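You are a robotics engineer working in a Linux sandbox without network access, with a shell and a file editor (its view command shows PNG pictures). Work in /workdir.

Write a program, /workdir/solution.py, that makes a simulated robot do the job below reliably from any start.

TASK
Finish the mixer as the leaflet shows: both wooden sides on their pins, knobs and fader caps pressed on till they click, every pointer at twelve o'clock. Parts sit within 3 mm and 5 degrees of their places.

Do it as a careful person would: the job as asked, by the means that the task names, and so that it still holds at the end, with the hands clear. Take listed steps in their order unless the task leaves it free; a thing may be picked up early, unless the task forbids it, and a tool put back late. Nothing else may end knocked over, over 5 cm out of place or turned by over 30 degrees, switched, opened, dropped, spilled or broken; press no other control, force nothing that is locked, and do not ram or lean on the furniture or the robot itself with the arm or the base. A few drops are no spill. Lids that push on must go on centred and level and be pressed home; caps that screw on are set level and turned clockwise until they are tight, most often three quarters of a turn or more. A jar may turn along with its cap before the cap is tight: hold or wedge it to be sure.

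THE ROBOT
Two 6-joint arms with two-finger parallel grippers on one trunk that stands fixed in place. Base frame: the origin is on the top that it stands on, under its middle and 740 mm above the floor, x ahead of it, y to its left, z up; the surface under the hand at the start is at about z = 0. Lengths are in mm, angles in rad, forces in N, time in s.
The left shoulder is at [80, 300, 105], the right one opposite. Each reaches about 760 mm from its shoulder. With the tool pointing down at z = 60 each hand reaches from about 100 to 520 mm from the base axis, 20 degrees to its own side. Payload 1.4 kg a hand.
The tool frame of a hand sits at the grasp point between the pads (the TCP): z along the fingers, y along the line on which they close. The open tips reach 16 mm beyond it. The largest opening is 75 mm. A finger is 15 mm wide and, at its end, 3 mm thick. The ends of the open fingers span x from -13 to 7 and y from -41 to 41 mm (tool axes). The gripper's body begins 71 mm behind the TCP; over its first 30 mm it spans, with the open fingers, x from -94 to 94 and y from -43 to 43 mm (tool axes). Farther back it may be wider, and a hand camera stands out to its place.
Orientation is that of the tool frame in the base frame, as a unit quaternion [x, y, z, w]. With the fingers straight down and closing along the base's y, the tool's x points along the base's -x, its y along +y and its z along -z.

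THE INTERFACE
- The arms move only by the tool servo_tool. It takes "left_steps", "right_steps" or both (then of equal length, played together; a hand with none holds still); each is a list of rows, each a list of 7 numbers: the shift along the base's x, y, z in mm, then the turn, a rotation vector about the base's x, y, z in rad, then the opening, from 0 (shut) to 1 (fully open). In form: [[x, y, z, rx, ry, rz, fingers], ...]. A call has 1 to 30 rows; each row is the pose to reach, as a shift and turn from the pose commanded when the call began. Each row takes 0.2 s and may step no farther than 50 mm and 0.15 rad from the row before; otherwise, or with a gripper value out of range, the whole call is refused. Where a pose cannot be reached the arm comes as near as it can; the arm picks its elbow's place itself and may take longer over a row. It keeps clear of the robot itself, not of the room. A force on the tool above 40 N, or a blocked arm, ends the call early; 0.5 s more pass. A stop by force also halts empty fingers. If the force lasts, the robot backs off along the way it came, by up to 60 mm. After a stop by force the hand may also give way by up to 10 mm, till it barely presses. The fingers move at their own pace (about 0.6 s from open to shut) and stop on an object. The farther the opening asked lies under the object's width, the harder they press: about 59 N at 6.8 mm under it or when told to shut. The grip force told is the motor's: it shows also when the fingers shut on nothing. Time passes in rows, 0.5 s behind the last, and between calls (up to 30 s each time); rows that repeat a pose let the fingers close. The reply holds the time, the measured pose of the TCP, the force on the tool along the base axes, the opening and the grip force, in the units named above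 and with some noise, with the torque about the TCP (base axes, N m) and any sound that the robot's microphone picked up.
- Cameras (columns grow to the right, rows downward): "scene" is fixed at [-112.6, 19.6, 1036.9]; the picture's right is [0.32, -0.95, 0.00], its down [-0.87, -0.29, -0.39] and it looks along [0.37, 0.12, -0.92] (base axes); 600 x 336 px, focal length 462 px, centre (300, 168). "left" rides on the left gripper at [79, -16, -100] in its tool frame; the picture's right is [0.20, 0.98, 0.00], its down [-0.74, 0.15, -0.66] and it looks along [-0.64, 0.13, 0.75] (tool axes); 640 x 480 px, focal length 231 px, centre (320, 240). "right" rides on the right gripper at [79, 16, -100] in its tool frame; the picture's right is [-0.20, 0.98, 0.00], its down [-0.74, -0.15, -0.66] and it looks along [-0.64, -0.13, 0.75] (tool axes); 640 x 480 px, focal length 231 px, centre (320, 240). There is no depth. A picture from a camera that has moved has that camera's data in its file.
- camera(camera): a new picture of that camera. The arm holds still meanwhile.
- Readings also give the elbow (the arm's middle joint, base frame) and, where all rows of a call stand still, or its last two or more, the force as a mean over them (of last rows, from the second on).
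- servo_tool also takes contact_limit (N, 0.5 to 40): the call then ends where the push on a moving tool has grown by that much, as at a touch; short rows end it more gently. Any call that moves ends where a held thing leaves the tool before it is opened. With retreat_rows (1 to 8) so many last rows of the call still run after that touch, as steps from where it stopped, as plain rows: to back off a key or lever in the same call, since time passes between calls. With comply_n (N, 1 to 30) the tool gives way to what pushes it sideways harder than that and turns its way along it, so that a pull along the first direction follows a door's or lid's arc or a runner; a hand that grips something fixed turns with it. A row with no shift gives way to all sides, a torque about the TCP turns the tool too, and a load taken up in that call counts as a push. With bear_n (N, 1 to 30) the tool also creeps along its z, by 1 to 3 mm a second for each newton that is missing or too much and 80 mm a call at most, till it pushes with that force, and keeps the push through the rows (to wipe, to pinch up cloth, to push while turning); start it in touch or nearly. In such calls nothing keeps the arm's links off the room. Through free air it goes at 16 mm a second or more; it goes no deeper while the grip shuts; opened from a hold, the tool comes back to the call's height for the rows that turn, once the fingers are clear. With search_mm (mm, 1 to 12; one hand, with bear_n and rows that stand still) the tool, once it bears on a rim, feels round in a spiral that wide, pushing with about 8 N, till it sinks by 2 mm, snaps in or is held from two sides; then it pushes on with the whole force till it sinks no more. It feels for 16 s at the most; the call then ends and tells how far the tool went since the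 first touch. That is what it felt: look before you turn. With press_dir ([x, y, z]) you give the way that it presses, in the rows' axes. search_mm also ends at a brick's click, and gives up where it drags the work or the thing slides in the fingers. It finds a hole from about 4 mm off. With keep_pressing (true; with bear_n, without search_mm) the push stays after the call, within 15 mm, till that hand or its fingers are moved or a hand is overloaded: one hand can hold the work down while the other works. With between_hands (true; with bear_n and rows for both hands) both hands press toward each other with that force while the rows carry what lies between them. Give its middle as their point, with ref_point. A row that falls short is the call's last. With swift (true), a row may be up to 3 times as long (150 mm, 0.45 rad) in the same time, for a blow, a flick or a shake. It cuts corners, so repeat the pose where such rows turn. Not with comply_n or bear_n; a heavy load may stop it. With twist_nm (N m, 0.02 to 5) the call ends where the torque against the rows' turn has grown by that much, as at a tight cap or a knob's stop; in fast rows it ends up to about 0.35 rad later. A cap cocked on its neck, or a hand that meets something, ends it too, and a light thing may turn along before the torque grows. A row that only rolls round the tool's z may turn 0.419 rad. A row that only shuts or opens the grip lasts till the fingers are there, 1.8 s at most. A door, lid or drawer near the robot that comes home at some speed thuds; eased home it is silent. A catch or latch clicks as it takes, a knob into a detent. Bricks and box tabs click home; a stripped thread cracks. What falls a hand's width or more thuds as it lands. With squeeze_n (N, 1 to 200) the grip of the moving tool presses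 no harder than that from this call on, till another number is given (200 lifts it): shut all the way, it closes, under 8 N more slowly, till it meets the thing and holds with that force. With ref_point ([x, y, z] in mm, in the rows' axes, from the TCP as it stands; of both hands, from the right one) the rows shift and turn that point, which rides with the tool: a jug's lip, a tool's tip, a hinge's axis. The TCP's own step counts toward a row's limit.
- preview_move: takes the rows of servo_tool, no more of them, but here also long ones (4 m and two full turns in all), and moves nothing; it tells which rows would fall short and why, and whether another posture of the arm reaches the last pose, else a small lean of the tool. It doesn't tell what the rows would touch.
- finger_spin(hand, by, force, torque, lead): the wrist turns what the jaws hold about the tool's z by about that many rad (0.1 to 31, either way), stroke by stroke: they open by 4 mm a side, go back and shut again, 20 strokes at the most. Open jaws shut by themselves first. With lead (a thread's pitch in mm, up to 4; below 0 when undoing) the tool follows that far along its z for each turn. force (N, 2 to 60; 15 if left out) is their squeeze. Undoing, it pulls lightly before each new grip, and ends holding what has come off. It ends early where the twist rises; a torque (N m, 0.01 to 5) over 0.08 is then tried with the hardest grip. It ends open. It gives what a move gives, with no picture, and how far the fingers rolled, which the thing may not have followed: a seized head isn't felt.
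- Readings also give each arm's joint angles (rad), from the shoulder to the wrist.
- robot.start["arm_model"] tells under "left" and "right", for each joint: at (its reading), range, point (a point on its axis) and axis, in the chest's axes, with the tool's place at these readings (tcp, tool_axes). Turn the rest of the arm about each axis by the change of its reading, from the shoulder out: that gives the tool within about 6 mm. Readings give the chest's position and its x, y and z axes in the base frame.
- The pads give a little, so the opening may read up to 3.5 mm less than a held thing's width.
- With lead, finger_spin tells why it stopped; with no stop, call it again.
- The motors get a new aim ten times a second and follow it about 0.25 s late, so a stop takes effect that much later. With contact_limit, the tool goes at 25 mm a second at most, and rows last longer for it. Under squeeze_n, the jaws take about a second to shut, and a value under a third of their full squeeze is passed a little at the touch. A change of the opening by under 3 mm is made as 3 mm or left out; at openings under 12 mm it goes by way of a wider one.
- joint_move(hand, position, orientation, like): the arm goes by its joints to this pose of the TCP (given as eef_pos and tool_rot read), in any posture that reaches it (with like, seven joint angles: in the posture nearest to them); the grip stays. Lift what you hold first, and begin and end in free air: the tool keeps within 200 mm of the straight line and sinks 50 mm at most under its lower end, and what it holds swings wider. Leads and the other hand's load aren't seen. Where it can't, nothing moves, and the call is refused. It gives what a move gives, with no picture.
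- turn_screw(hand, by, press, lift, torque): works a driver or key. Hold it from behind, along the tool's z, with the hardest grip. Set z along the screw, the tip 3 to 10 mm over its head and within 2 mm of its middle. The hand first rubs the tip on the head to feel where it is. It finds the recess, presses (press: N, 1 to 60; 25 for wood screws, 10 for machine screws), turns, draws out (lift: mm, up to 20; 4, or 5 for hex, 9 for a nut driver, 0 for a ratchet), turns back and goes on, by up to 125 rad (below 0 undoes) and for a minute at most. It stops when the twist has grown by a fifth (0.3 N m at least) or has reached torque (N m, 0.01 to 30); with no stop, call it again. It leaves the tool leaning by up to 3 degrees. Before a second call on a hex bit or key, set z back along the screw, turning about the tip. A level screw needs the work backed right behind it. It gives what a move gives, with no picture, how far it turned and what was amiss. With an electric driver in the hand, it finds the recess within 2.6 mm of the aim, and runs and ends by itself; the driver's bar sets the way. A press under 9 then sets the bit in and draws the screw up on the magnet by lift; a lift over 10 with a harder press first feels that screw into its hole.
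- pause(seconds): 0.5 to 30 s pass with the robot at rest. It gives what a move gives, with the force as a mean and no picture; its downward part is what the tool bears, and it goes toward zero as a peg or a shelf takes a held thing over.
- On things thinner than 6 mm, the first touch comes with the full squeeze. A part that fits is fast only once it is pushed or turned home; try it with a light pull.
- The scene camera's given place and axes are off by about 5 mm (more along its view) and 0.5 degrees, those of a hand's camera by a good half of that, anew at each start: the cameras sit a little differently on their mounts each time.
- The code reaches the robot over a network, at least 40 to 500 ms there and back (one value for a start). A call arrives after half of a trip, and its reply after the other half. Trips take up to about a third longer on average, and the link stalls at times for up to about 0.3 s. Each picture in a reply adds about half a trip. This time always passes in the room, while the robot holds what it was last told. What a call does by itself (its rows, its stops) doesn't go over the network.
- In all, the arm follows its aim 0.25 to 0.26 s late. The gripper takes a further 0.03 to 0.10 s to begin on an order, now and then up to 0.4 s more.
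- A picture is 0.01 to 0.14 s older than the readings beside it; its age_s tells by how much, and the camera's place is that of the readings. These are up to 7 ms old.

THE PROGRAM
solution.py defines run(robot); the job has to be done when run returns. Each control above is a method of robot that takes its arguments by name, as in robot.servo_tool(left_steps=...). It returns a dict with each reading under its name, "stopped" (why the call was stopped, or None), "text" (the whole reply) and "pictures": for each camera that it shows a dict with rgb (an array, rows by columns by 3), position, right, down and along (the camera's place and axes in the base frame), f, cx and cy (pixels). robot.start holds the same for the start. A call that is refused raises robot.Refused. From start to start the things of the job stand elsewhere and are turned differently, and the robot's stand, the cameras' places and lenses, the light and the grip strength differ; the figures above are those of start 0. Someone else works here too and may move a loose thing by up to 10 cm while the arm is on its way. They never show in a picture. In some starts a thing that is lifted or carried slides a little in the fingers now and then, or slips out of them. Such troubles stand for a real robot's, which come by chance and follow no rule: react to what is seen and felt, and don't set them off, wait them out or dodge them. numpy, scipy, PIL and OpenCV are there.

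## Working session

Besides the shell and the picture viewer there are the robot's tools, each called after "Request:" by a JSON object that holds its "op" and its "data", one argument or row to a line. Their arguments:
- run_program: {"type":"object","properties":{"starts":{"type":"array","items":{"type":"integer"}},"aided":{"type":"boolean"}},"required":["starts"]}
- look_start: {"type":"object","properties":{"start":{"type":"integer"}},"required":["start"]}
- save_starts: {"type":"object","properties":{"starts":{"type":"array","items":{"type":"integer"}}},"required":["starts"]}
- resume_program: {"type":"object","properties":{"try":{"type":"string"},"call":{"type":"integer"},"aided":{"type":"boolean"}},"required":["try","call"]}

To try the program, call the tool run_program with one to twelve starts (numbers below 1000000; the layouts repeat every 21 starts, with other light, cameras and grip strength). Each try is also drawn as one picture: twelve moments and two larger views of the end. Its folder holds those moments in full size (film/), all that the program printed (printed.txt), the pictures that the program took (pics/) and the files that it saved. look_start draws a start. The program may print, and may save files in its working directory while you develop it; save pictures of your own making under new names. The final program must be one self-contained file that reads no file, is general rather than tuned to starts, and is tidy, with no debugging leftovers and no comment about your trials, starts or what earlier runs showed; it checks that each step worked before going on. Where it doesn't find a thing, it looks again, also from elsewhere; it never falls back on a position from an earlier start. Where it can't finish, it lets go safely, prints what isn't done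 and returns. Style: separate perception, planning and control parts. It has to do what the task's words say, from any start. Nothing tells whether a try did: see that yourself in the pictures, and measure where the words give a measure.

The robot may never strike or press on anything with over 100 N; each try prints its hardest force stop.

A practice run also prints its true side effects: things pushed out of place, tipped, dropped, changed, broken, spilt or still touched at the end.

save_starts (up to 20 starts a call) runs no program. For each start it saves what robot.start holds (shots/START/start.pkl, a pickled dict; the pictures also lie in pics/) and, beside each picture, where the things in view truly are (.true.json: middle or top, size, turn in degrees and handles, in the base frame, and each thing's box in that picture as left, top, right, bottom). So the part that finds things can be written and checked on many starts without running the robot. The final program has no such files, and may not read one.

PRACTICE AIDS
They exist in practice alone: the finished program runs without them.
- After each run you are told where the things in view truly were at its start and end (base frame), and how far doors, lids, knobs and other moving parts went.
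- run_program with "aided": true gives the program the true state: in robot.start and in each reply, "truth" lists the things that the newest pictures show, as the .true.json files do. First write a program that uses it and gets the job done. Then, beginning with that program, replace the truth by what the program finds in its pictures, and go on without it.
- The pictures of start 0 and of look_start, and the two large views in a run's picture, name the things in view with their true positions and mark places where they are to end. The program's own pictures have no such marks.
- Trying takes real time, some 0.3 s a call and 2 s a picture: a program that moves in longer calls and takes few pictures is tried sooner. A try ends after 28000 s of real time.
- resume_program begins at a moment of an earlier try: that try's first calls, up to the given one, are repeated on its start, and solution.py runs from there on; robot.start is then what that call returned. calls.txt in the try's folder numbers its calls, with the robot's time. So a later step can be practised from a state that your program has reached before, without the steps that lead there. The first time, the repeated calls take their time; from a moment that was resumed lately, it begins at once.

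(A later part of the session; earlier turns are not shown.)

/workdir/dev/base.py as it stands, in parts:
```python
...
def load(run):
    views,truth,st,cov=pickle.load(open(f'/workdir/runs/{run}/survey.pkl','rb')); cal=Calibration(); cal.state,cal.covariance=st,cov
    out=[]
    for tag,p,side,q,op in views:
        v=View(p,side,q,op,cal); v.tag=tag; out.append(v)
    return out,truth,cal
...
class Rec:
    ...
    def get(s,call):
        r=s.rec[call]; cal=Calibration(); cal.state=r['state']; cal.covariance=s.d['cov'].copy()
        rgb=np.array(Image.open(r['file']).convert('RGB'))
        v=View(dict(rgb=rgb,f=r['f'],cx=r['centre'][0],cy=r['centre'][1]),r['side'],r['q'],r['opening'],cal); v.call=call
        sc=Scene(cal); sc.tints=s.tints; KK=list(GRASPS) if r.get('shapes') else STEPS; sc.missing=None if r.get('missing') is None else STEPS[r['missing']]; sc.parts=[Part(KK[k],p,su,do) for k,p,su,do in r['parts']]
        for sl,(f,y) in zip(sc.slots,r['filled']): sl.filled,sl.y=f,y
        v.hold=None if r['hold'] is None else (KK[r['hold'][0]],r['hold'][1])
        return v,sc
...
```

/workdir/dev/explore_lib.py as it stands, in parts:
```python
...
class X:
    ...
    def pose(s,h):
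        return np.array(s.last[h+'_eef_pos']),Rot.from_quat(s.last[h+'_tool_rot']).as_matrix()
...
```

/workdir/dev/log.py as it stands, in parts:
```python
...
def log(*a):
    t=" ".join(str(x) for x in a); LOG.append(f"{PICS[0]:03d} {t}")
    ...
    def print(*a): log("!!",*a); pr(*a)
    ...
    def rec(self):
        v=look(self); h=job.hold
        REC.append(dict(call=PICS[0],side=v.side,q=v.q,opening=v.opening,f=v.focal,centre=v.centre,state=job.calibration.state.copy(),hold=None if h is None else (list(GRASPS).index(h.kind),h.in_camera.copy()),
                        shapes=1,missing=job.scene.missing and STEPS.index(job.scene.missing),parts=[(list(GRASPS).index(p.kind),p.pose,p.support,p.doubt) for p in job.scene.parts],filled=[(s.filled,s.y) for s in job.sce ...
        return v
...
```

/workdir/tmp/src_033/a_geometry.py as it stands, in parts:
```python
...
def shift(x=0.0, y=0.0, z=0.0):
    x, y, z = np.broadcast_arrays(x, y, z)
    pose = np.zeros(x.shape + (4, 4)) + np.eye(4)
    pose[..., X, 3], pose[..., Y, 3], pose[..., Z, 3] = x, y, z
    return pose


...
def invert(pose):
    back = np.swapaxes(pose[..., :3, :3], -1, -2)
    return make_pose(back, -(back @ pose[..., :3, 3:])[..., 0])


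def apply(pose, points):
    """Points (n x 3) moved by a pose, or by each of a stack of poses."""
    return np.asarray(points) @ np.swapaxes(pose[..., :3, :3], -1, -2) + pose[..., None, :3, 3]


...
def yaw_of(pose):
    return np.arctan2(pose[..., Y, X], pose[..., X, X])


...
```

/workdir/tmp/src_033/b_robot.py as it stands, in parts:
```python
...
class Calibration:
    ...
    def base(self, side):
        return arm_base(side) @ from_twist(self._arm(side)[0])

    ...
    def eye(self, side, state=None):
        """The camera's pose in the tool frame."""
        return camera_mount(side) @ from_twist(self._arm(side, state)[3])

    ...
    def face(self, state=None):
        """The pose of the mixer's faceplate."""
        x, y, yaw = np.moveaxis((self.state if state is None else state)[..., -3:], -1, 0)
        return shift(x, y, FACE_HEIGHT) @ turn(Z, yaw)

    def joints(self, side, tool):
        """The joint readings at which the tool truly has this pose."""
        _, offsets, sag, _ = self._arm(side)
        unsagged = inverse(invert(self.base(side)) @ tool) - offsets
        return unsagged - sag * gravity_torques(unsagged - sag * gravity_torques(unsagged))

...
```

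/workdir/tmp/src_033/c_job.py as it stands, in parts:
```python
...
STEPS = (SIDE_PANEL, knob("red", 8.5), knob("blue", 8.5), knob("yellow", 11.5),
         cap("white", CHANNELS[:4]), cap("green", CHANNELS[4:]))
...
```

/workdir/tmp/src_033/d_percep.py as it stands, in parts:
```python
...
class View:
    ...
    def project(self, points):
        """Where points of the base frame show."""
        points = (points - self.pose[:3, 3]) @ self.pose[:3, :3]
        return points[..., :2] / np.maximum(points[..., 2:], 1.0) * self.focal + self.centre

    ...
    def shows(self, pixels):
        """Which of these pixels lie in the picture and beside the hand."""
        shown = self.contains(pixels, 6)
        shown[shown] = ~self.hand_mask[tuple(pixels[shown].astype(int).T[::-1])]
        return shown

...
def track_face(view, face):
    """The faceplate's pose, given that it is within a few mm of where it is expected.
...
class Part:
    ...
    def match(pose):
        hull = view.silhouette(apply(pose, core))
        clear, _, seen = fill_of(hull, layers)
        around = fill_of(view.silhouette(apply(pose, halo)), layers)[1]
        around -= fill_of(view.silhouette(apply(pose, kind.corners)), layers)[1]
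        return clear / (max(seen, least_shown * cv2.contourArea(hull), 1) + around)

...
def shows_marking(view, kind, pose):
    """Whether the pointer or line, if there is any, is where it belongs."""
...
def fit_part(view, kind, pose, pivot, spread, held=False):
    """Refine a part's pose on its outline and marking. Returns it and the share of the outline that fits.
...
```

```bash
cd /workdir; python3 dev/brief.py '033_*' | cut -c1-330; echo; tail -n 130 runs/033_start74/log.txt | cut -c1-300 | grep -v "recognise"
```

```text
== 033_start72
090 sides [-1] parts [2, 4, 4, 1, 4, 1] 27
090 walnut R [240 -247] p0 34 0.6 -114 h1.7 e-3.3 P14x d-1.2,0.8,-0.2 top0.2 chk0.94 -0.2° 0.1 0.4
115 walnut hov[-12.1, 4.3, -1.0] R [232 -579] p0 34 0.2 114 h1.3 e-4.1 P14x d-0.8,1.2,-0.3 top0.3 chk0.86 -0.1° 0.2 0.3
159 red R [256 -706] p0 35 0.3 -2 h-0.2 lined[-0.1, 0.4, -0.3, 1.1, 0.7, 3.1] e-4.7 P14 d0.0,-0.6,0.2 chk0.97 0.8° -0.2 0.1
218 blue R [122 -680] p0 35 0.0 -42 h-0.1 hold[1.0][0.0, 0.0, 0.0, -2.0, 0.2, 0.0] e-5.2 P14 d-0.2,0.2,-0.4 chk0.88 0.8° 0.4 -0.3
238 blue R [369 -647] p0 35 0.0 38 h1.5 lined[-0.7, 0.2, 0.2, -0.4, -2.2, -4.6] e-4.8 P14 d0.7,-0.3,-1.4 chk0.94 0.6° 0.1 0.1
358 white R [434 -611] p12 32 1.7 -42 h0.6 lined[-0.2, 0.0, 0.4, -0.9, -1.0, -3.8] e-6.0 P14 d-0.3,-0.2,-0.1 chk0.9 0.8° 0.1 0.3
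377 white R [415 -744] p34 32 16.7 -82 RELAY h0.1 | put down [160. -480.] -0.3
390 white R [161 -483] p0 42 1.0 -82 h0.0 e-0.5 e-0.5 e-0.2 e-4.6 P14 d-0.8,1.2,0.3 chk0.96 0.4° 0.4 -0.2
435 end 959.9 NoneType: None | 
== 033_start73
105 sides [1, -1] parts [2, 4, 4, 1, 4, 1] 38
105 walnut R [338 -176] p0 34 0.2 114 h1.4 e-5.9 P14x tilt1.0 d-3.2,-0.3,0.7 top-0.7 chk0.84 0.1° -0.2 1.0
130 walnut L [162 -49] p0 34 0.9 -114 h1.9 e-7.5 P14x d-0.9,-0.2,-0.2 top0.2 chk0.73 -0.1° -0.2 -0.1
320 yellow R [312 -247] p12 41 2.3 80 h-0.8 | !! yellow knob: it was not seen in the fingers | put down [180. -20.] -0.4
416 white
419 refused
420 refused
420 white | text [1.44, 0.74, 0.77, 1.22, -0.15, -0.37] 32.1 right hand out of reach, approached as far as the arm can: row 9 (row 9: the arm would meet the other arm; short by 11.0 mm and 0.017 rad) | right joints allow a turn about the tool | !! white cap: the arm fell short
424 white
430 refused
431 refused
432 refused
432 white R [153 235] p-36 42 22.4 -42 RELAY h-0.3 | put down [100. -80.] -0.4
468 green L [455 57] p24 25 47.0 80 h0.2 e-0.4 e-0.5 e-0.5 e-7.6 P14 d-1.6,0.0,1.1 chk0.84 0.9° -0.4 0.3
493 end 1216.3 NoneType: None | 
== 033_start74
105 sides [1, -1] parts [2, 4, 4, 1, 4, 1] 31
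105 walnut R [150 -20] p0 34 0.3 114 h1.9 e-7.4 P14x d-1.9,1.4,-0.8 top0.7 chk0.77 -0.5° -0.4 -0.5
129 walnut R [397 -414] p12 34 1.9 -114 h2.7 lined[0.6, 0.6, -0.2, 1.4, -1.3, 3.5] e3.4 e0.4 e-7.6 P14x d-0.1,0.9,-0.9 top0.9 chk0.63 -0.2° 0.2 -0.1
155 red R [166 -423] p0 35 0.0 -2 | !! red knob: it is not where it was seen
183 red
186 refused
187 refused
188 refused
208 red L [148 -255] p44 35 20.1 -2 RELAY h2.3 | put down [240. 40.] 0.6
224 red hov[5.2, -5.6, -0.4] R [246 40] p0 35 0.3 38 h0.4 hold[1.0][0.0, 0.0, 0.8, 1.9, 2.1, 0.0] e-6.2 P14 d0.5,-0.5,-0.8 chk0.87 0.3° -0.3 -0.5
247 looking around for red knob | view -1 [-0.79, -0.22, 1.85, 1.38, 0.0, -0.87]
250 red | identify [np.float64(0.96), np.float64(0.75), np.float64(0.9)]
254 refused R [117 -397] p-36 35 21.7 -2 RELAY | !! red knob: there is no room for the fingers
259 red | identify [np.float64(1.0), np.float64(0.69), np.float64(1.0)]
262 refused
263 refused
264 refused
265 refused
266 refused
267 refused
268 refused
269 refused
270 refused
271 refused
272 refused
273 refused
273 red | identify [np.float64(1.0), np.float64(0.55), np.float64(1.0)]
276 refused
277 refused
278 refused
279 refused
280 refused
281 refused
282 refused
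283 refused
284 refused
285 refused
286 refused
287 refused
287 red | identify [np.float64(1.0), np.float64(0.75), np.float64(0.91)]
290 refused
291 refused
292 refused
293 refused
294 refused
295 refused
296 refused
297 refused
298 refused
299 refused
300 refused
301 refused
301 red | identify [np.float64(1.0), np.float64(0.51), np.float64(1.0)]
304 refused
305 refused
306 refused
307 refused
308 refused
309 refused
310 refused
311 refused
312 refused
313 refused
314 refused
315 refused
315 red | identify [np.float64(1.0), np.float64(0.56), np.float64(0.98)]
318 refused
319 refused
320 refused
321 refused
322 refused
323 refused
324 refused
325 refused
326 refused
327 refused
328 refused
329 refused
329 red | identify [np.float64(1.0), np.float64(0.9), np.float64(0.98)]
333 refused
334 refused
335 refused
336 refused
337 refused R [117 -398] p-36 35 233.4 -2 RELAY h0.2 | text [-0.64, 0.25, 2.27, 1.28, -0.2, 0.21] 15.2 right hand out of reach, approached as far as the arm can: row 1 (row 1: the arm would meet the robot's body; short by 11.0 mm and 0.0 rad) | right joints allow a turn about the tool | !! red knob: the arm fell short | text [-0
351 red | identify [np.float64(0.98), np.float64(0.63), np.float64(0.98)] R [220 -120] p0 35 1.5 -2 h-0.3 e-9.1 P14 d-0.2,-0.1,-0.5 chk0.97 1.2° -0.4 0.1
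389 blue R [229 -359] p0 35 0.0 -42 h-0.4 e-7.2 P14 d0.9,0.1,-0.4 chk0.76 3.6° -0.3 -0.7
409 blue L [413 118] p-24 35 1.3 38 h0.6
425 end 963.3 Traceback (most recent call last): | "solution.py", line 2049, in run |  |  | "solution.py", line 2037, in complete |  |  | "solution.py", line 2025, in advance |  |  | "solution.py", line 1978, in fit | = self.engage(place) | "solution.py", line 1903, in engage | start = self.line_up(place), LINE_UP_HEIGHT - 2 |  
== 033_start75
105 sides [1, -1] parts [2, 4, 4, 1, 4, 1] 40
105 walnut R [327 -277] p0 34 0.2 114 h1.9 e-4.7 P14x d-2.3,0.8,-0.1 top0.1 chk0.7 -0.4° 0.4 0.3
130 walnut L [292 45] p0 34 1.0 -114 h0.1 e-9.7 P14x d-0.6,0.1,0.7 top-0.7 chk0.66 1.4° -1.5 0.6
278 blue R [331 157] p-12 35 3.1 -2 h0.3 lined[0.7, 0.3, 0.1, 1.8, 0.2, -4.1] e-4.8 P14 d0.5,0.0,0.4 chk0.85 -1.1° 0.2 -0.5
363 white R [190 111] p0 32 0.0 -2 h3.0 hold[0.61][0.0, 0.0, 0.5, -0.2, -2.0, 0.0] e2.2 e0.7 e-0.4 e-6.8 P14 d-0.2,0.4,-2.6 chk1.0 -1.0° 0.2 0.1
447 end 1007.4 NoneType: None | 
== 033_start76
106 sides [1, -1] parts [2, 4, 4, 1, 4, 1] 58
106 walnut R [296 -178] p0 34 0.2 114 h0.9 e-5.0 P14x d-2.3,1.2,0.6 top-0.7 chk0.76 -0.2° 0.0 0.5
131 walnut L [323 154] p0 34 0.2 -114 h2.4 e-6.9 P14x d0.2,-0.8,-0.4 top0.4 chk0.72 0.1° -0.4 0.5
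258 blue R [246 -310] p0 35 0.0 -42 h-0.3 e-5.3 P14 d0.6,-0.1,0.0 chk0.94 2.8° -0.3 -0.3
445 end 1027.1 NoneType: None | 
== 033_start77
178 sides [1, -1] parts [2, 4, 4, 1, 4, 1] 59
178 walnut L [349 254] p0 34 0.2 114 h1.8 hold[0.55][0.1, 0.3, 0.1, -0.3, 3.5, 0.0] e-6.9 P14x d-0.3,-0.1,0.5 top-0.6 chk0.77 0.1° -0.3 -0.3
204 walnut hov[-7.5, 3.6, -8.5] R [319 -80] p0 34 0.8 -114 h3.3 e-2.6 e-4.6 P14x d-1.0,-0.7,-0.2 top0.2 chk0.67 -0.2° 0.3 0.9
292 red L [323 428] p0 35 33.5 -82 RELAY | blind h-0.8 | put down [220. -80.] -0.2
326 blue
489 white L [266 430] p0 35 60.7 38 | blind h-0.4 e-5.9 P14 d-0.6,-0.6,0.9 chk1.0 0.0° 0.5 0.1
530 end 1174.0 NoneType: None | 
== 033_start78
105 sides [1, -1] parts [2, 4, 4, 1, 4, 1] 37
105 walnut R [304 11] p0 34 0.2 114 h2.8 e-4.6 P14x d-0.7,0.4,-0.3 top0.3 chk0.82 -0.3° 0.0 0.3
130 walnut hov[1.7, -1.9, 7.0]
134 refused R [443 -201] p12 34 4.2 -114 h1.7 lined[0.4, 0.6, 0.0, 4.6, -1.9, 1.3] e-5.5 P14x d-0.7,-0.2,-0.5 top0.6 chk0.89 0.0° -0.2 0.4
180 red R [342 80] p0 35 0.0 -42 h1.7 e2.1 e-0.1 e-0.2 e-6.6 P14 d-0.1,-0.2,-2.6 chk0.97 -1.7° 0.0 0.1
203 red
304 blue L [311 158] p12 35 1.7 -82 h0.2 e-8.9 P14 d0.1,0.7,-0.3 chk0.89 5.1° 0.7 -0.3
346 white R [358 -374] p0 32 0.0 38 | !! white cap: it is not where it was seen
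455 end 1154.5 NoneType: None | 
== 033_start79
106 sides [1, -1] parts [2, 4, 4, 1, 4, 1] 54
106 walnut L [314 -70] p0 34 0.8 114 h-2.7 e-4.5 P14x d-1.1,-1.6,0.1 top-0.1 chk0.45 0.4° -0.2 0.6
133 walnut L [566 331] p34 34 19.6 -114 RELAY h2.3 | put down [100. 80.] 1.2
146 walnut L [97 82] p0 34 0.4 -114 h0.0 lined[-0.6, 0.3, 0.1, 0.6, 1.1, 3.5] e-5.4 P14x d-1.6,0.1,-0.1 top0.1 chk0.76 0.2° -0.3 0.7
292 blue L [406 417] p0 35 0.0 -2 | !! blue knob: it is not where it was seen
339 yellow L [226 -138] p0 34 4.8 80 h-0.1 lined[-0.7, -0.1, -0.3, -0.3, -0.5, -3.2] e-0.0 e-4.7 P14 d0.0,-0.5,-0.5 chk1.0 -0.2° 0.1 -0.1
398 white L [291 -169] p-12 32 2.1 -2 h1.7 lined[0.5, 0.3, 0.2, -0.8, -2.4, -4.0] e-1.7 e-4.8 P14 d0.6,0.2,-0.5 chk0.92 -0.8° -0.4 -0.3
420 white L [441 -25] p-12 46 22.8 -82 RELAY h-0.4 | put down [140. -100.] -0.3
474 end 1189.4 NoneType: None | 
== 033_start80
105 sides [1, -1] parts [2, 4, 4, 1, 4, 1] 50
105 walnut R [221 -155] p0 34 1.1 114 h1.2 e-7.9 P14x tilt1.1 d-1.7,1.0,0.0 top0.0 chk0.7 -0.1° 0.2 0.3
130 looking around for walnut side | view -1 [0.79, 0.41, 1.22, 1.43, -0.0, 1.75] | view 1 [0.0, 0.51, 1.12, 1.03, 0.0, 0.0] | view 1 [-0.26, 0.51, 1.12, 1.03, -0.0, -0.87] | view 1 [0.52, 0.51, 1.12, 1.03, 0.0, 0.0] | view 1 [-1.05, 0.13, 1.52, 1.41, -0.0, 1.75]
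146 walnut L [127 -21] p0 34 0.2 -114 h3.1 e-0.4 e-4.9 P14x d0.2,-0.3,-0.3 top0.3 chk0.63 -0.1° -0.3 0.7
172 red L [231 261] p0 35 0.0 -82 | !! red knob: it is not where it was seen
239 red R [253 -234] p24 35 6.8 -42 h-0.2 lined[-0.7, 0.7, 0.2, 4.1, 0.1, 6.1] lined[0.4, -0.4, 0.1, -3.0, -0.7, -3.7] lined[0.1, -0.3, -0.3, -0.9, -0.1, -3.2] e-9.1 P14 d-1.1,0.0,-0.4 chk0.96 -1.1° -0.9 0.1
283 blue R [359 -137] p-12 35 1.4 -42 h-0.1 lined[0.4, -0.4, -0.3, -1.9, 0.2, 4.2] e-1.1 e-7.4 P14 d1.1,-0.1,0.9 chk0.86 0.3° 0.2 -0.3
327 blue L [355 272] p12 35 1.7 -82 h-0.3 e-5.0 P14 d-0.1,0.8,0.1 chk0.83 3.6° 0.8 -0.1
369 white R [218 114] p0 32 0.0 38 h0.4 hold[0.97][0.0, 0.0, 0.4, -0.4, -2.0, 0.0] e-0.6 e-6.7 P14 d0.9,0.8,0.6 chk1.0 0.3° 0.0 0.1
472 end 1236.9 NoneType: None | 
== 033_start81
105 sides [1, -1] parts [2, 4, 4, 1, 4, 1] 46
105 walnut R [158 -90] p0 34 0.2 114 h1.9 e-3.1 P14x d0.5,-0.5,-0.4 top0.4 chk0.88 -0.3° -0.5 -0.5
129 walnut L [333 134] p0 34 1.7 -114 h1.6 e-6.3 P14x d-1.8,-0.6,-0.5 top0.5 chk0.54 0.4° -0.3 0.7
175 red R [93 -133] p-12 35 1.0 -82 h-0.2 lined[0.6, -0.3, 0.2, -1.9, -1.7, 3.7] e-5.5 P14 d1.5,-0.2,-0.1 chk0.85 -0.5° 0.3 -0.3
195 red L [177 187] p-12 35 1.3 -2 h0.1 hold[1.0][0.0, 0.0, 0.9, -2.9, 1.1, 0.0] e-7.7 P14 d1.0,-0.2,-0.3 chk0.92 0.0° -0.2 -0.2
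405 white L [265 317] p0 42 2.0 -82 h-0.3 hold[0.63][0.1, 0.0, 0.0, 0.1, -0.5, 3.3] lined[0.3, 0.2, -0.2, 0.3, -1.9, -3.3] e-4.5 P14 d0.0,-0.5,-3.1 chk0.94 -0.2° 0.5 0.0
448 end 1020.8 NoneType: None | 
== 033_start82
106 sides [1, -1] parts [2, 4, 4, 0, 4, 1] 33
106 walnut R [377 62] p12 34 1.9 -114 h2.0 lined[0.5, 0.4, -0.5, 4.2, -1.0, 0.0] e-6.8 P14x d-1.4,0.0,0.4 top-0.1 chk0.78 -0.3° 0.2 0.4
131 walnut hov[-0.1, 0.7, -5.2] R [300 -281] p0 34 2.3 114 h0.9 e-5.5 P14x d-1.0,1.5,-0.2 top0.2 chk0.62 0.0° -0.4 0.3
155 red R [229 109] p0 35 0.0 -2 h0.5 e-0.2 e-6.7 P14 d0.6,0.9,-0.5 chk0.93 -3.3° 0.1 -0.4
215 red R [354 141] p-12 35 6.3 -42 h-0.0 lined[-0.3, 0.4, -1.1, -1.9, -1.2, 3.9] e-9.6 P14 d-0.3,-0.4,0.4 chk0.8 -0.9° -0.3 0.1
276 blue L [421 138] p12 35 2.7 -82 h0.0 hold[1.0][0.0, 0.1, -0.8, -2.9, 0.0, 0.0] e-0.4 e-8.1 P14 d-0.4,-0.2,0.0 chk0.89 2.6° 0.5 -0.1
298 blue L [254 261] p-36 35 27.7 -2 RELAY h0.2 | put down [300. 60.] 0.3
452 end 1079.0 NoneType: None | 
== 033_start83
106 sides [1, -1] parts [2, 4, 4, 1, 4, 1] 57
106 walnut R [386 -50] p0 34 0.2 114 h3.9 e-7.3 P14x d0.8,-0.9,-0.4 top0.4 chk0.73 -0.2° 0.2 -0.5
130 walnut L [234 198] p0 34 4.9 -114 h1.0 e-5.1 P14x d-1.4,0.4,0.2 top-0.2 chk0.82 0.1° -0.2 -0.3
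197 red R [324 -274] p0 35 0.5 -82 | !! red knob: it is not where it was seen
204 red
207 refused
225 looking around for red knob | view -1 [0.26, 0.41, 1.22, 1.43, -0.0, -0.87]
228 red | identify [np.float64(1.0), np.float64(0.72), np.float64(1.0)] R [253 -336] p0 35 0.5 -82 h-0.2 e-5.5 P14 d0.3,1.2,0.2 chk0.87 -0.7° 0.5 -0.3
409 white
413 refused
453 end 1029.1 NoneType: None | 

314   refused R at [ 117. -397.] pitch 12 open 35 cost 172.6 slot -2 
315   refused R at [ 117. -397.] pitch -24 open 28 cost 174.8 slot -2 
315 red knob R at [ 117. -397.] pitch -24 open 28 cost 178.5 slot -2 RELAY 701.6
317   identify [np.float64(1.0), np.float64(0.56), np.float64(0.98)]
317   hover [ 0.   0.  -0.6 -0.7  0.4  0. ]
318   refused R at [ 118. -397.] pitch -12 open 28 cost 157.7 slot -2 RELAY
319   refused R at [ 118. -397.] pitch -12 open 28 cost 175.5 slot -2 RELAY
320   refused R at [ 118. -397.] pitch -12 open 28 cost 181.2 slot -2 RELAY
321   refused R at [ 118. -397.] pitch 12 open 28 cost 185.7 slot -2 
322   refused R at [ 118. -397.] pitch 12 open 28 cost 189.1 slot -2 
323   refused R at [ 118. -397.] pitch -24 open 28 cost 193.0 slot -2 RELAY
324   refused R at [ 118. -397.] pitch 24 open 28 cost 201.2 slot -2 
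325   refused R at [ 118. -397.] pitch -36 open 28 cost 204.2 slot -2 RELAY
326   refused R at [ 118. -397.] pitch -36 open 35 cost 206.3 slot -2 RELAY
327   refused R at [ 118. -397.] pitch 0 open 35 cost 206.8 slot -2 RELAY
328   refused R at [ 118. -397.] pitch -36 open 28 cost 211.2 slot -2 RELAY
329   refused R at [ 118. -397.] pitch -12 open 28 cost 214.7 slot -2 RELAY
329 red knob R at [ 118. -397.] pitch 34 open 28 cost 217.5 slot -2 RELAY 725.2
332   identify [np.float64(1.0), np.float64(0.9), np.float64(0.98)]
332   hover [0.  0.  2.6 0.4 1.2 0. ]
333   refused R at [ 117. -398.] pitch 24 open 35 cost 180.1 slot -2 
334   refused R at [ 117. -398.] pitch 24 open 35 cost 217.1 slot -2 
335   refused R at [ 117. -398.] pitch 34 open 28 cost 221.5 slot -2 RELAY
336   refused R at [ 117. -398.] pitch 0 open 28 cost 224.5 slot -2 RELAY
337   refused R at [ 117. -398.] pitch -12 open 28 cost 229.7 slot -2 RELAY
338   -> R at [ 117. -398.] pitch -36 open 35 cost 233.4 slot -2 RELAY
341   close 1 [ 0.   0.  -2.1  0.9  0.4  0. ]
342   down [ 0.1  0.3 -0.1  0.2 -0.5 -0.1] h 0.2
343   grip 15.2
344   text [-0.64, 0.25, 2.27, 1.28, -0.2, 0.21] 15.2 right hand out of reach, approached as far as the arm can: row 1 (row 1: the arm would meet the robot's body; short by 11.0 mm and 0.0 rad) | right joints allow a turn about the tool's z of: [0.175, 0.0]
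344 !! red knob: the arm fell short
345   text [-0.64, 0.25, 2.27, 1.28, -0.21, 0.21] 15.2 right hand out of reach, approached as far as the arm can: row 1 (row 1: the arm would meet the robot's body; short by 25.0 mm and 0.0 rad) | right joints allow a turn about the tool's z of: [0.175, 0.0]
345 !! While backing off: the arm fell short
349   put down [ 220. -120.] 0.4
351 red knob R at [ 220. -120.] pitch 0 open 35 cost 1.4 slot -2  796.7
353   identify [np.float64(0.98), np.float64(0.63), np.float64(0.98)]
353   hover [ 0.   0.   0.3 -0.1  0.5  0. ]
354   -> R at [ 220. -120.] pitch 0 open 35 cost 1.5 slot -2 
356   close 1 [ 0.   0.   1.1 -0.5  0.1  0. ]
357   down [ 0.2 -0.3  0.  -0.2 -0.7  0.3] h -0.3
358   grip 16.0
360   hold [1.0] [ 0.   0.  -1.5  0.1  0.   0. ]
363   face 124 [ 0.   0.   0.1 -0.4 -0.3  0.2]
363   hold [0.93] [ 0.   0.  -0.5  0.   0.   0.2]
363   lined up [ 0.1 -0.2  0.4  1.2 -0.9 -0.7]
364   engage [0. 0.] -9.1 [0. 0.] [-0.5  0.1]
365   heard snap stopped None
365   press 14 True [-0.4  0.   0.  -0.8  0.6  0.8] [2.4, 0.2, 15.6]
366   eased [ 0.   0.3  0.  -0.2 -0.1 -0.5]
369   face 129 [ 0.  -0.1  0.  -0.1 -0.8 -0.1]
369   check 0.97 [ 0.   0.   1.2 -0.4  0.1  0. ]
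370 levers [np.float64(-29.8), np.float64(-54.8), np.float64(-39.9), np.float64(-61.8), np.float64(-35.8)]
370 blue knob R at [ 409. -346.] pitch 0 open 35 cost 0.0 slot -2  842.4
372   hover [ 0.   0.  -3.2 -0.1 -0.1  0. ]
373   -> R at [ 409. -346.] pitch 0 open 35 cost 0.0 slot -2 
375   close 1 [ 0.   0.   0.   0.  -0.2  0. ]
376   down [ 0.3 -0.3  0.5 -0.1 -0.2  0.2] h -0.2
377   grip 16.0
379   hold [0.96] [ 0.   0.  -0.2  0.1  0.   0. ]
382   face 132 [ 0.   0.  -0.1  0.7  0.1  0. ]
382   hold [1.0] [ 0.   0.   1.  -0.1 -0.1  0.1]
382   lined up [ 0.4  0.  -0.8 -0.2  0.4  0. ]
383   engage [0. 0.] -5.3 [0. 0.] [-0.   0.6]
384   heard snap stopped None
384   press 14 True [ 0.3  0.1  0.2 -0.5 -0.6  0.1] [0.4, 1.0, 14.8]
385   eased [ 0.1  0.  -0.1  0.3  0.3 -0.9]
388   face 136 [-0.1  0.  -0.1 -0.2 -0.3  0. ]
388   check 0.96 [ 0.   0.  -0.6  0.1  0.   0. ]
389 blue knob R at [ 229. -360.] pitch 0 open 35 cost 0.0 slot -42  881.8
391   hover [0.  0.  3.2 0.9 0.5 0. ]
392   -> R at [ 229. -359.] pitch 0 open 35 cost 0.0 slot -42 
394   close 1 [0.  0.  2.2 0.1 0.  0. ]
395   down [0.  0.1 0.2 0.6 0.  0.4] h -0.4
396   grip 16.0
398   hold [1.0] [ 0.   0.  -1.7 -0.9 -0.5  0. ]
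402   face 127 [ 0.1  0.   0.   0.4  0.6 -0.1]
402   hold [0.93] [ 0.   0.  -1.4  0.1  0.   0.1]
402   lined up [-0.3 -0.2  1.3 -1.2  0.7  1.7]
403   engage [0. 0.] -7.2 [0. 0.] [-0.9  0.7]
404   heard snap stopped None
404   press 14 True [-0.1 -0.4  0.2 -0.2  0.1  0.8] [1.8, 0.8, 15.8]
405   eased [ 0.3 -0.2  0.3  0.9  0.1 -0.4]
408   face 129 [-0.1  0.   0.  -0.1 -0.1 -0.1]
408   check 0.76 [ 0.   0.   3.6 -0.3 -0.7  0. ]
409 blue knob L at [416. 118.] pitch -24 open 35 cost 1.8 slot 38  924.3
414   hover [0.  0.  6.7 3.  1.1 0. ]
415   -> L at [413. 118.] pitch -24 open 35 cost 1.3 slot 38 
417   close 1 [ 0.   0.  -3.9 -0.5  0.   0. ]
418   down [ 0.7  0.2  0.1 -0.2 -2.3 -0.7] h 0.6
419   grip 16.0
421   hold [0.93] [ 0.   0.  -1.   0.2  0.   0. ]
425 end 963.3 Traceback (most recent call last):
  File "solution.py", line 2049, in run
    job.complete(kind)
    ~~~~~~~~~~~~^^^^^^
  File "solution.py", line 2037, in complete
    self.advance(kind)
    ~~~~~~~~~~~~^^^^^^
  File "solution.py", line 2025, in advance
    self.fit(move)
    ~~~~~~~~^^^^^^
  File "solution.py", line 1978, in fit
    seated = self.engage(place)
  File "solution.py", line 1903, in engage
    tool, start = self.line_up(place), LINE_UP_HEIGHT - 2
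                  ~~~~~~~~~~~~^^^^^^^
  File "solution.py", line 1887, in line_up
    face = self.read_face(view)
  File "solution.py", line 1746, in read_face
    fix = better_fix(track_face(view, face), search_face(view, face, *MIXER_MOVE, [0]))
                     ~~~~~~~~~~^^^^^^^^^^^^
  File "solution.py", line 538, in track_face
    fix = lock_on_marks(invert(view.pose) @ face, spots, view.focal)
  File "solution.py", line 511, in lock_on_marks
    distance, nearest = spots.query(expected)
                        ~~~~~~~~~~~^^^^^^^^^^
  File "scipy/spatial/_ckdtree.pyx", line 794, in scipy.spatial._ckdtree.cKDTree.query
ValueError: 'x' must be finite, check for nan or inf values
```

```bash
cd /workdir; tail -5 runs/033_start74/calls.txt | cut -c1-400; python3 - <<'E'
exec(open('/workdir/dev/base.py').read())
R=Rec('033_start74'); print([(c,R.rec[c]['q']) for c in list(R.rec)[-3:]])
v,sc=R.get(421); cal=sc.calibration; k,h=v.hold; it=v.eye@h
for z in (1.5,10,24.5,60):
    print(z,cal.joints(1,cal.face()@shift(38,26,z)@invert(it)))
mins=[]
for f in sorted(glob.glob('runs/03[03]*/rec.pkl')):
    d=pickle.load(open(f,'rb')); mins+= [(round(r['q'][2],2),f[5:16],r['call']) for r in d['rec'] if r['q'][2]<0.55]
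print(sorted(mins))
E
sed -n '/^304 blue/,/check/p' runs/033_start78/log.txt | cut -c1-200; sed -n '/^276 blue/,/check/p' runs/033_start82/log.txt | cut -c1-200
```

```text
421 950.7 s camera
422 954.9 s servo_tool
423 959.9 s servo_tool
424 963.3 s servo_tool
425 963.4 s camera
[(417, array([-0.22,  0.56,  1.57,  1.05, -0.41,  1.48])), (421, array([-0.22,  0.54,  1.3 ,  1.36, -0.41,  1.44])), (425, array([-1.16,   nan,   nan,   nan,  0.39, -1.92]))]
1.5 [-1.16  1.01  0.64  1.27  0.38 -1.93]
10 [-1.16  1.03  0.58  1.32  0.38 -1.93]
24.5 [-1.16  1.08  0.43  1.42  0.38 -1.93]
60 [nan nan nan nan nan nan]
[(np.float64(0.33), '030_start65', 454), (np.float64(0.41), '030_start65', 79), (np.float64(0.47), '030_start63', 103), (np.float64(0.51), '030_start61', 224), (np.float64(0.51), '033_start74', 198), (np.float64(0.51), '033_start79', 400), (np.float64(0.51), '033_start82', 217), (np.float64(0.52), '030_start69', 83), (np.float64(0.53), '030_start60', 254), (np.float64(0.53), '033_start83', 435), (np.float64(0.54), '030_start67', 108), (np.float64(0.54), '033_start79', 403), (np.float64(0.55), '030_start66', 101)]
304 blue knob L at [312. 157.] pitch 12 open 35 cost 2.8 slot -82  790.2
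308   recognise [1. 1. 1. 1. 1. 1. 1. 1. 1. 1.]
308   hover [ 0.   0.   2.9 -0.9 -1.2  0. ]
309   -> L at [311. 158.] pitch 12 open 35 cost 1.7 slot -82 
311   recognise [1. 1. 1. 1. 1. 1. 1. 1. 1. 1.]
311   close 1 [0.  0.  1.6 0.1 0.7 0. ]
312   down [-0.2 -0.1  0.4 -1.1  0.6  0.1] h 0.2
313   grip 16.0
315   hold [1.0] [ 0.   0.  -1.4 -0.9 -0.5  0. ]
318   face 86 [ 0.   0.1  0.  -0.6 -0.3  0. ]
318   hold [0.96] [ 0.   0.  -0.6  0.   0.  -0.3]
318   lined up [0.1 0.2 0.6 0.3 0.3 0.8]
319   engage [0. 0.] -8.9 [0. 0.] [-0.5  0.8]
320   heard snap stopped None
320   press 14 True [ 0.1  0.1  0.1  0.6 -0.4  2.1] [2.3, -2.1, 13.6]
321   eased [-0.1 -0.2  0.   0.1  0.7 -0.3]
324   face 76 [ 0.1 -0.1 -0.1  0.3 -0.8  0.5]
324   check 0.89 [ 0.   0.   5.1  0.7 -0.3  0. ]
276 blue knob L at [422. 138.] pitch 12 open 35 cost 3.0 slot -82  669.9
280   recognise []
280   recognise [1. 1. 1. 1. 1. 1. 1. 1. 1. 1.]
280   hover [ 0.   0.  -1.8 -1.   0.2  0. ]
281   -> L at [421. 138.] pitch 12 open 35 cost 2.7 slot -82 
283   recognise [1. 1. 1. 1. 1. 1. 1. 1. 1.]
283   close 1 [ 0.   0.  -0.7 -0.7 -1.2  0. ]
284   down [ 0.4 -0.6  0.1 -2.5 -0.9  0.5] h 0.0
285   grip 16.0
287   hold [1.0] [ 0.   0.1 -0.8 -2.9  0.   0. ]
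290   face 93 [-0.2  0.   0.  -0.4  0.7  0. ]
290   hold [1.0] [ 0.   0.  -0.8 -0.1  0.   0. ]
290   lined up [ 0.5  0.   0.7  1.1  0.  -0.6]
291   engage [0. 0.] -0.4 [0. 0.] [ 0.6 -1.2]
292   engage [0. 0.] -8.1 [ 0.4 -0.7] [-1.6 -0.3]
293   heard snap stopped None
293   press 14 True [ 0.1  0.1  0.2  0.5 -0.4  2.1] [0.0, 1.2, 13.2]
294   eased [ 0.  -0.3  0.5 -0.4 -0.2  0. ]
297   face 98 [-0.2  0.1  0.1  0.3 -0.3 -0.1]
297   check 0.89 [ 0.   0.   2.6  0.5 -0.1  0. ]
```

```bash
cd /workdir; ls runs/033_start78; cat > tmp/y1.py <<'E'
import glob,re,numpy as np
np.set_printoptions(precision=2,suppress=True,linewidth=170)
rows=[]
num=lambda l:[float(x) for x in re.findall(r'-?\d+\.\d*',l[l.rindex('['):])]
for f in sorted(glob.glob('runs/0[23]*/log.txt')):
    if f[5:8] not in('024','029','030','033'): continue
    cur=None
    for l in open(f):
        if m:=re.match(r'\d+ (\w+) (knob|cap|side) [LR] at',l): cur=dict(col=m[1],form=m[2],hold=[],close=np.nan,run=f[5:16])
        if not cur: continue
        if m:=re.search(r'-> ([LR]) .* pitch (\S+)',l): cur['side']=m[1]; cur['pitch']=float(m[2])
        if '  close' in l: cur['close']=num(l)[2]
        if '  grip' in l: cur['grip']=float(l.split()[-1])
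        if '  hold' in l: cur['hold'].append(num(l))
        if '  press' in l: cur['press']=[float(x) for x in re.findall(r'-?\d+\.\d*',l[l.index('['):l.index(']')])][2]
        if '  check' in l: cur['chk']=num(l)[2]; cur['call']=int(l.split()[0]); rows.append(cur); cur=None
K=[r for r in rows if r['form']=='knob' and np.isfinite(r['close'])]
for col in ('red','blue','yellow',None):
    k=[r for r in K if col in(None,r['col'])]
    A=np.array([[r['close'],r['hold'][0][2],sum(h[2] for h in r['hold'][1:]),r['press'],1] for r in k]); y=np.array([r['chk'] for r in k])
    w=np.linalg.lstsq(A,y,rcond=None)[0]; print(col,len(k),'std',y.std().round(2),'res',(y-A@w).std().round(2),w,'in',A.std(0))
for r in sorted(K,key=lambda r:-abs(r['chk']))[:20]: print(r['run'],r['call'],r['col'],r['side'],r['pitch'],r['grip'],r['close'],[h[2] for h in r['hold']],r['press'],r['chk'])
E
python3 tmp/y1.py
```

```text
calls.txt
film
film.png
log.txt
pics
printed.txt
rec.pkl
solution.py
red 159 std 1.38 res 1.36 [-0.1   0.07 -0.42 -0.33  0.09] in [1.25 0.68 0.36 0.16 0.  ]
blue 154 std 1.7 res 1.64 [-0.23 -0.16 -0.64  0.57  0.29] in [1.35 0.74 0.46 0.16 0.  ]
yellow 39 std 0.63 res 0.43 [-0.44 -0.63 -0.93  0.59  0.07] in [0.7  0.5  0.22 0.14 0.  ]
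None 352 std 1.48 res 1.44 [-0.17 -0.07 -0.57  0.19  0.18] in [1.25 0.69 0.4  0.16 0.  ]
024_start54 382 blue L 12.0 15.4 -2.6 [1.1, 0.0] 0.0 9.2
024_start50 218 red R 0.0 15.3 1.2 [2.0, 0.0] -0.3 7.5
033_start78 324 blue L 12.0 16.0 1.6 [-1.4, -0.6] 0.1 5.1
029_start54 654 blue R 0.0 15.8 -0.5 [-1.4, 0.1] -0.1 -4.7
024_start45 309 blue L 0.0 15.9 -3.9 [1.1, 0.0, 0.0] 0.3 4.6
024_start57 325 blue R -12.0 15.4 0.7 [-1.1, 0.0] -0.3 -4.6
024_start54 316 blue R 0.0 15.8 6.8 [-0.9, 0.0] -0.2 -4.3
030_start65 271 blue R 0.0 16.0 0.0 [-1.1, 1.0] 0.0 3.8
024_start52 223 red R -12.0 15.4 1.2 [0.0, 0.0] -0.1 3.6
033_start74 408 blue R 0.0 16.0 2.2 [-1.7, -1.4] 0.2 3.6
033_start80 347 blue L 12.0 16.1 2.3 [0.4, 0.7] 0.3 3.6
024_start48 271 red R 0.0 15.4 -0.8 [0.1, 0.0] 0.1 3.5
024_start54 337 blue R 0.0 15.4 0.9 [-0.7, 0.0] -0.4 3.4
024_start57 305 blue R 0.0 15.4 0.0 [-1.5, 0.0] -0.2 3.4
030_start67 335 blue L 0.0 15.2 0.0 [0.6, -0.6] -0.2 3.3
033_start82 175 red R 0.0 16.0 -0.9 [-0.1, 0.5] 0.1 -3.3
024_start49 220 red R 0.0 15.3 -1.0 [-0.2, 0.0] 0.3 3.2
030_start71 306 blue L 0.0 16.0 -1.9 [-0.8, -0.8] -0.1 3.2
024_start45 285 blue L 0.0 15.9 0.0 [0.4, 0.0] 0.3 3.1
024_start50 196 red L 0.0 15.5 0.0 [0.3, 0.1] 0.0 3.0
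```

```bash
cd /workdir; cat > tmp/y2.py <<'E'
exec(open('/workdir/dev/base.py').read())
import re
num=lambda l:[float(x) for x in re.findall(r'-?\d+\.\d*',l[l.rindex('['):])]
out=[]
for f in sorted(glob.glob('runs/0[23]*/log.txt')):
    if f[5:8] not in('029','030','033'): continue
    run=f.split('/')[1]; rows=[]; cur=None; faces=[]
    for l in open(f):
        if m:=re.match(r'(\d+)\s+face',l): faces.append(int(m[1]))
        if m:=re.match(r'\d+ (\w+) (knob|cap|side) [LR] at',l): cur=dict(col=m[1],form=m[2],hold=[],hc=[],close=np.nan,run=run)
        if not cur: continue
        if m:=re.search(r'-> ([LR]) .* pitch (\S+).* slot (\S+)',l): cur['side']=m[1]; cur['pitch']=float(m[2]); cur['slot']=float(m[3])
        if '  hover' in l: cur['hoverc']=int(l.split()[0])
        if '  close' in l: cur['close']=num(l)[2]; cur['closec']=int(l.split()[0])
        if '  down' in l: cur['down']=num(l)
        if '  grip' in l: cur['grip']=float(l.split()[-1])
        if '  hold' in l: cur['hold'].append(num(l)); cur['hc'].append(int(l.split()[0]))
        if '  press' in l: cur['press']=[float(x) for x in re.findall(r'-?\d+\.\d*',l[l.index('['):l.index(']')])][2]
        if '  check' in l: cur['chk']=num(l)[2]; cur['call']=int(l.split()[0]); rows.append(cur); cur=None
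    rows=[r for r in rows if r['form']=='knob']; R=Rec(run)
    for r in rows: r['later']=[]
    for c in faces:
        if c not in R.rec or not rows or c<rows[0]['call']: continue
        v,sc=R.get(c); fix=track_face(v,sc.calibration.face())
        if fix.score<40: continue
        face=v.pose@fix.pose
        for r in rows:
            if r['call']>c: continue
            kind=next(k for k in STEPS if k.colour==r['col']); home=face@shift(r['slot'],kind.places[0][1],kind.seat)
            if not v.shows(v.project(apply(home,kind.corners))).all(): continue
            p,sh=fit_part(v,kind,home,home,[1e-4,1e-4,.1,.5,.5,.01])
            if sh>.6 and shows_marking(v,kind,p): r['later'].append(np.degrees(yaw_of(invert(home)@p)))
    for r in rows: r['true']=np.median(r['later']) if r['later'] else np.nan
    if run[:3]=='033': print(run,[(r['col'][0],int(r['slot']),round(float(r['true']),1),len(r['later'])) for r in rows],flush=True)
    out+=rows
pickle.dump(out,open('tmp/yaws.pkl','wb'))
E
time python3 tmp/y2.py
```

```text
033_start72 [('r', 38, -0.7, 10), ('r', -2, 0.5, 10), ('r', -42, 0.5, 10), ('r', -82, 1.4, 12), ('b', -42, 0.6, 11), ('b', 38, -0.8, 9), ('b', -2, 0.5, 3), ('b', -82, -0.1, 5), ('y', 80, -0.8, 7)]
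033_start73 [('r', 38, -1.0, 7), ('r', -2, -1.2, 10), ('r', -42, -0.0, 17), ('r', -82, 2.2, 17), ('b', -42, 1.0, 11), ('b', 38, 0.6, 1), ('b', -2, 0.6, 5), ('b', -82, 0.3, 11), ('y', 80, -0.6, 1)]
033_start74 [('r', -82, 0.8, 5), ('r', -42, -0.2, 4), ('r', 38, -0.1, 3), ('r', -2, 1.0, 2), ('b', -2, 0.0, 2), ('b', -42, 3.8, 1)]
033_start75 [('r', -2, 1.4, 8), ('r', 38, 0.8, 8), ('r', -42, 0.3, 9), ('r', -82, -0.3, 10), ('b', 38, 1.9, 6), ('b', -42, 0.0, 8), ('b', -2, 0.4, 3), ('b', -82, 0.6, 9), ('y', 80, 0.1, 1)]
033_start76 [('r', -42, 0.3, 9), ('r', -82, 1.4, 17), ('r', 38, 0.6, 6), ('r', -2, 0.0, 1), ('b', -2, -0.3, 6), ('b', -42, -0.2, 5), ('b', 38, -0.2, 2), ('b', -82, 0.2, 7), ('y', 80, -0.3, 3)]
033_start77 [('r', -42, -0.8, 12), ('r', -2, 0.6, 12), ('r', 38, 0.2, 10), ('r', -82, -0.4, 5), ('b', 38, 0.2, 11), ('b', -82, 0.2, 4), ('b', -42, -1.8, 5), ('b', -2, -2.2, 6), ('y', 80, 0.1, 6)]
033_start78 [('r', 38, 1.0, 14), ('r', -42, 0.6, 9), ('r', -2, -0.3, 8), ('r', -82, 0.7, 7), ('b', 38, -0.8, 11), ('b', -2, 1.5, 7), ('b', -42, -0.4, 4), ('b', -82, 3.0, 5), ('y', 80, 0.5, 5)]
033_start79 [('r', -2, 0.5, 12), ('r', -42, -0.7, 11), ('r', 38, 0.1, 9), ('r', -82, 1.2, 7), ('b', -42, -0.2, 7), ('b', -82, 0.0, 8), ('b', -2, -0.1, 8), ('b', 38, 0.7, 10), ('y', 80, -0.2, 6)]
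033_start80 [('r', 38, -0.3, 5), ('r', -82, 0.1, 17), ('r', -2, 0.3, 7), ('r', -42, -1.3, 9), ('b', 38, -0.2, 5), ('b', -42, 0.3, 7), ('b', -2, 1.0, 4), ('b', -82, 2.4, 7), ('y', 80, -0.8, 4)]
033_start81 [('r', 38, -0.7, 14), ('r', -82, 0.3, 9), ('r', -2, -1.0, 9), ('r', -42, -0.6, 11), ('b', -42, 4.3, 4), ('b', -2, -0.4, 7), ('b', 38, -0.2, 7), ('b', -82, 1.9, 7), ('y', 80, 1.0, 5)]
033_start82 [('r', -2, 0.1, 10), ('r', 38, -0.3, 9), ('r', -82, 2.0, 10), ('r', -42, -0.1, 4), ('b', 38, -0.9, 7), ('b', -42, -0.9, 6), ('b', -82, 3.0, 7), ('b', -2, -0.2, 1), ('y', 80, -0.0, 1)]
033_start83 [('r', -2, 0.0, 9), ('r', 38, -0.5, 7), ('r', -42, -0.5, 6), ('r', -82, -1.2, 6), ('b', -42, -0.0, 5), ('b', 38, -0.2, 3), ('b', -2, 0.5, 1), ('b', -82, -0.8, 7), ('y', 80, -0.3, 4)]
real	3m30.497s
user	3m28.005s
sys	0m0.886s
```

```bash
cd /workdir; cat > tmp/y3.py <<'E'
import pickle,numpy as np
np.set_printoptions(precision=2,suppress=True,linewidth=170)
K=[r for r in pickle.load(open('tmp/yaws.pkl','rb')) if len(r['later'])>=3 and np.isfinite(r['close'])]
for col in ('red','blue','yellow',None):
    k=[r for r in K if col in(None,r['col'])]
    A=np.array([[r['close'],r['down'][2],r['hold'][0][2],sum(h[2] for h in r['hold'][1:]),r['press'],r['side']=='L',1] for r in k],float); y=np.array([r['true'] for r in k]).clip(-3.5,3.5)
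    w=np.linalg.lstsq(A,y,rcond=None)[0]; res=(y-A@w).std(); print(col,len(k),'std',y.std().round(2),'res',res.round(2),w,'+-',res*np.sqrt(np.diag(np.linalg.inv(A.T@A))))
for r in sorted(K,key=lambda r:-abs(r['true']))[:20]: print(r['run'],r['call'],r['col'],r['side'],r['pitch'],r['slot'],r['grip'],r['close'],[h[2] for h in r['hold']],r['press'],r['chk'],round(r['true'],1),len(r['later']))
for s in (-82,-42,-2,38): print(s,[ (np.mean(t).round(2),np.std(t).round(2),len(t)) for side in 'LR' for t in [[r['true'] for r in K if r['slot']==s and r['side']==side]]])
print([(g,np.std([r['true'] for r in K if (r['grip']>15.7)==g and r['col']!='yellow']).round(2)) for g in (0,1)])
E
python3 tmp/y3.py | sed 's/np.float64//g'
```

```text
red 109 std 0.86 res 0.77 [-0.14  0.5  -0.38 -0.56  0.28  0.16  0.1 ] +- [0.07 0.49 0.11 0.18 0.48 0.16 0.1 ]
blue 97 std 1.08 res 0.87 [ 0.15  0.15 -0.51 -0.44  0.92  0.81 -0.  ] +- [0.08 0.58 0.12 0.17 0.58 0.19 0.13]
yellow 19 std 0.47 res 0.35 [-0.17 -0.35 -0.58 -0.88  0.05 -0.13 -0.13] +- [0.31 1.17 0.27 0.39 1.02 0.21 0.13]
None 225 std 0.94 res 0.83 [-0.03  0.32 -0.42 -0.54  0.54  0.41  0.05] +- [0.05 0.37 0.08 0.12 0.37 0.12 0.07]
033_start81 256 blue L 0.0 -42.0 15.2 -0.1 [-0.5, -0.3] 0.3 1.1 4.3 4
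030_start60 358 blue L 0.0 -42.0 15.9 -1.0 [-0.6, 1.3] -0.1 -1.0 3.5 3
033_start78 324 blue L 12.0 -82.0 16.0 1.6 [-1.4, -0.6] 0.1 5.1 3.0 5
033_start82 297 blue L 12.0 -82.0 16.0 -0.7 [-0.8, -0.8] 0.2 2.6 3.0 7
030_start66 303 blue L 0.0 -82.0 16.1 -0.1 [-0.1, -0.5, -0.5] 0.0 0.9 2.7 5
030_start68 259 red L 0.0 38.0 15.1 -1.3 [-0.9, -0.3] -0.1 2.8 2.6 10
030_start67 335 blue L 0.0 -82.0 15.2 0.0 [0.6, -0.6] -0.2 3.3 2.5 3
033_start80 347 blue L 12.0 -82.0 16.1 2.3 [0.4, 0.7] 0.3 3.6 2.4 7
033_start77 406 blue R 0.0 -2.0 16.0 1.0 [1.5, 0.4] 0.1 -1.7 -2.2 6
029_start44 311 blue L 12.0 -82.0 16.0 0.8 [0.0, 0.3] 0.3 2.4 2.2 10
033_start73 237 red L 24.0 -82.0 15.4 -2.6 [0.2, -0.4] 0.3 1.9 2.2 17
030_start61 294 blue L 12.0 -82.0 16.1 -2.3 [-1.0, -0.8] 0.2 0.3 2.2 7
030_start60 243 red R -12.0 -82.0 15.2 -0.8 [-0.9, -0.2] 0.2 0.2 2.1 8
030_start71 306 blue L 0.0 -82.0 16.0 -1.9 [-0.8, -0.8] -0.1 3.2 2.1 11
029_start44 247 red L 12.0 -82.0 16.0 0.1 [0.7, 0.1] -0.2 1.3 2.0 9
029_start52 262 red L 24.0 -82.0 15.9 -0.2 [0.0, -0.1] 0.3 3.0 2.0 9
033_start82 214 red R 0.0 -82.0 15.2 2.0 [0.0, -0.4] 0.0 1.0 2.0 10
033_start75 257 blue R 0.0 38.0 15.8 0.3 [0.2, -0.9] 0.1 0.2 1.9 6
033_start81 320 blue L 12.0 -82.0 15.2 -0.1 [0.3, -0.3] -0.1 0.3 1.9 7
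033_start77 386 blue R 0.0 -42.0 16.0 -0.6 [-0.9, 0.0] -0.1 -1.7 -1.8 5
-82 [((1.11), (1.14), 34), ((0.4), (0.88), 20)]
-42 [((0.38), (1.38), 23), ((0.0), (0.61), 29)]
-2 [((0.21), (0.6), 14), ((-0.03), (0.76), 34)]
38 [((0.21), (0.84), 16), ((0.07), (0.74), 36)]
[(0, (1.09)), (1, (0.95))]
```

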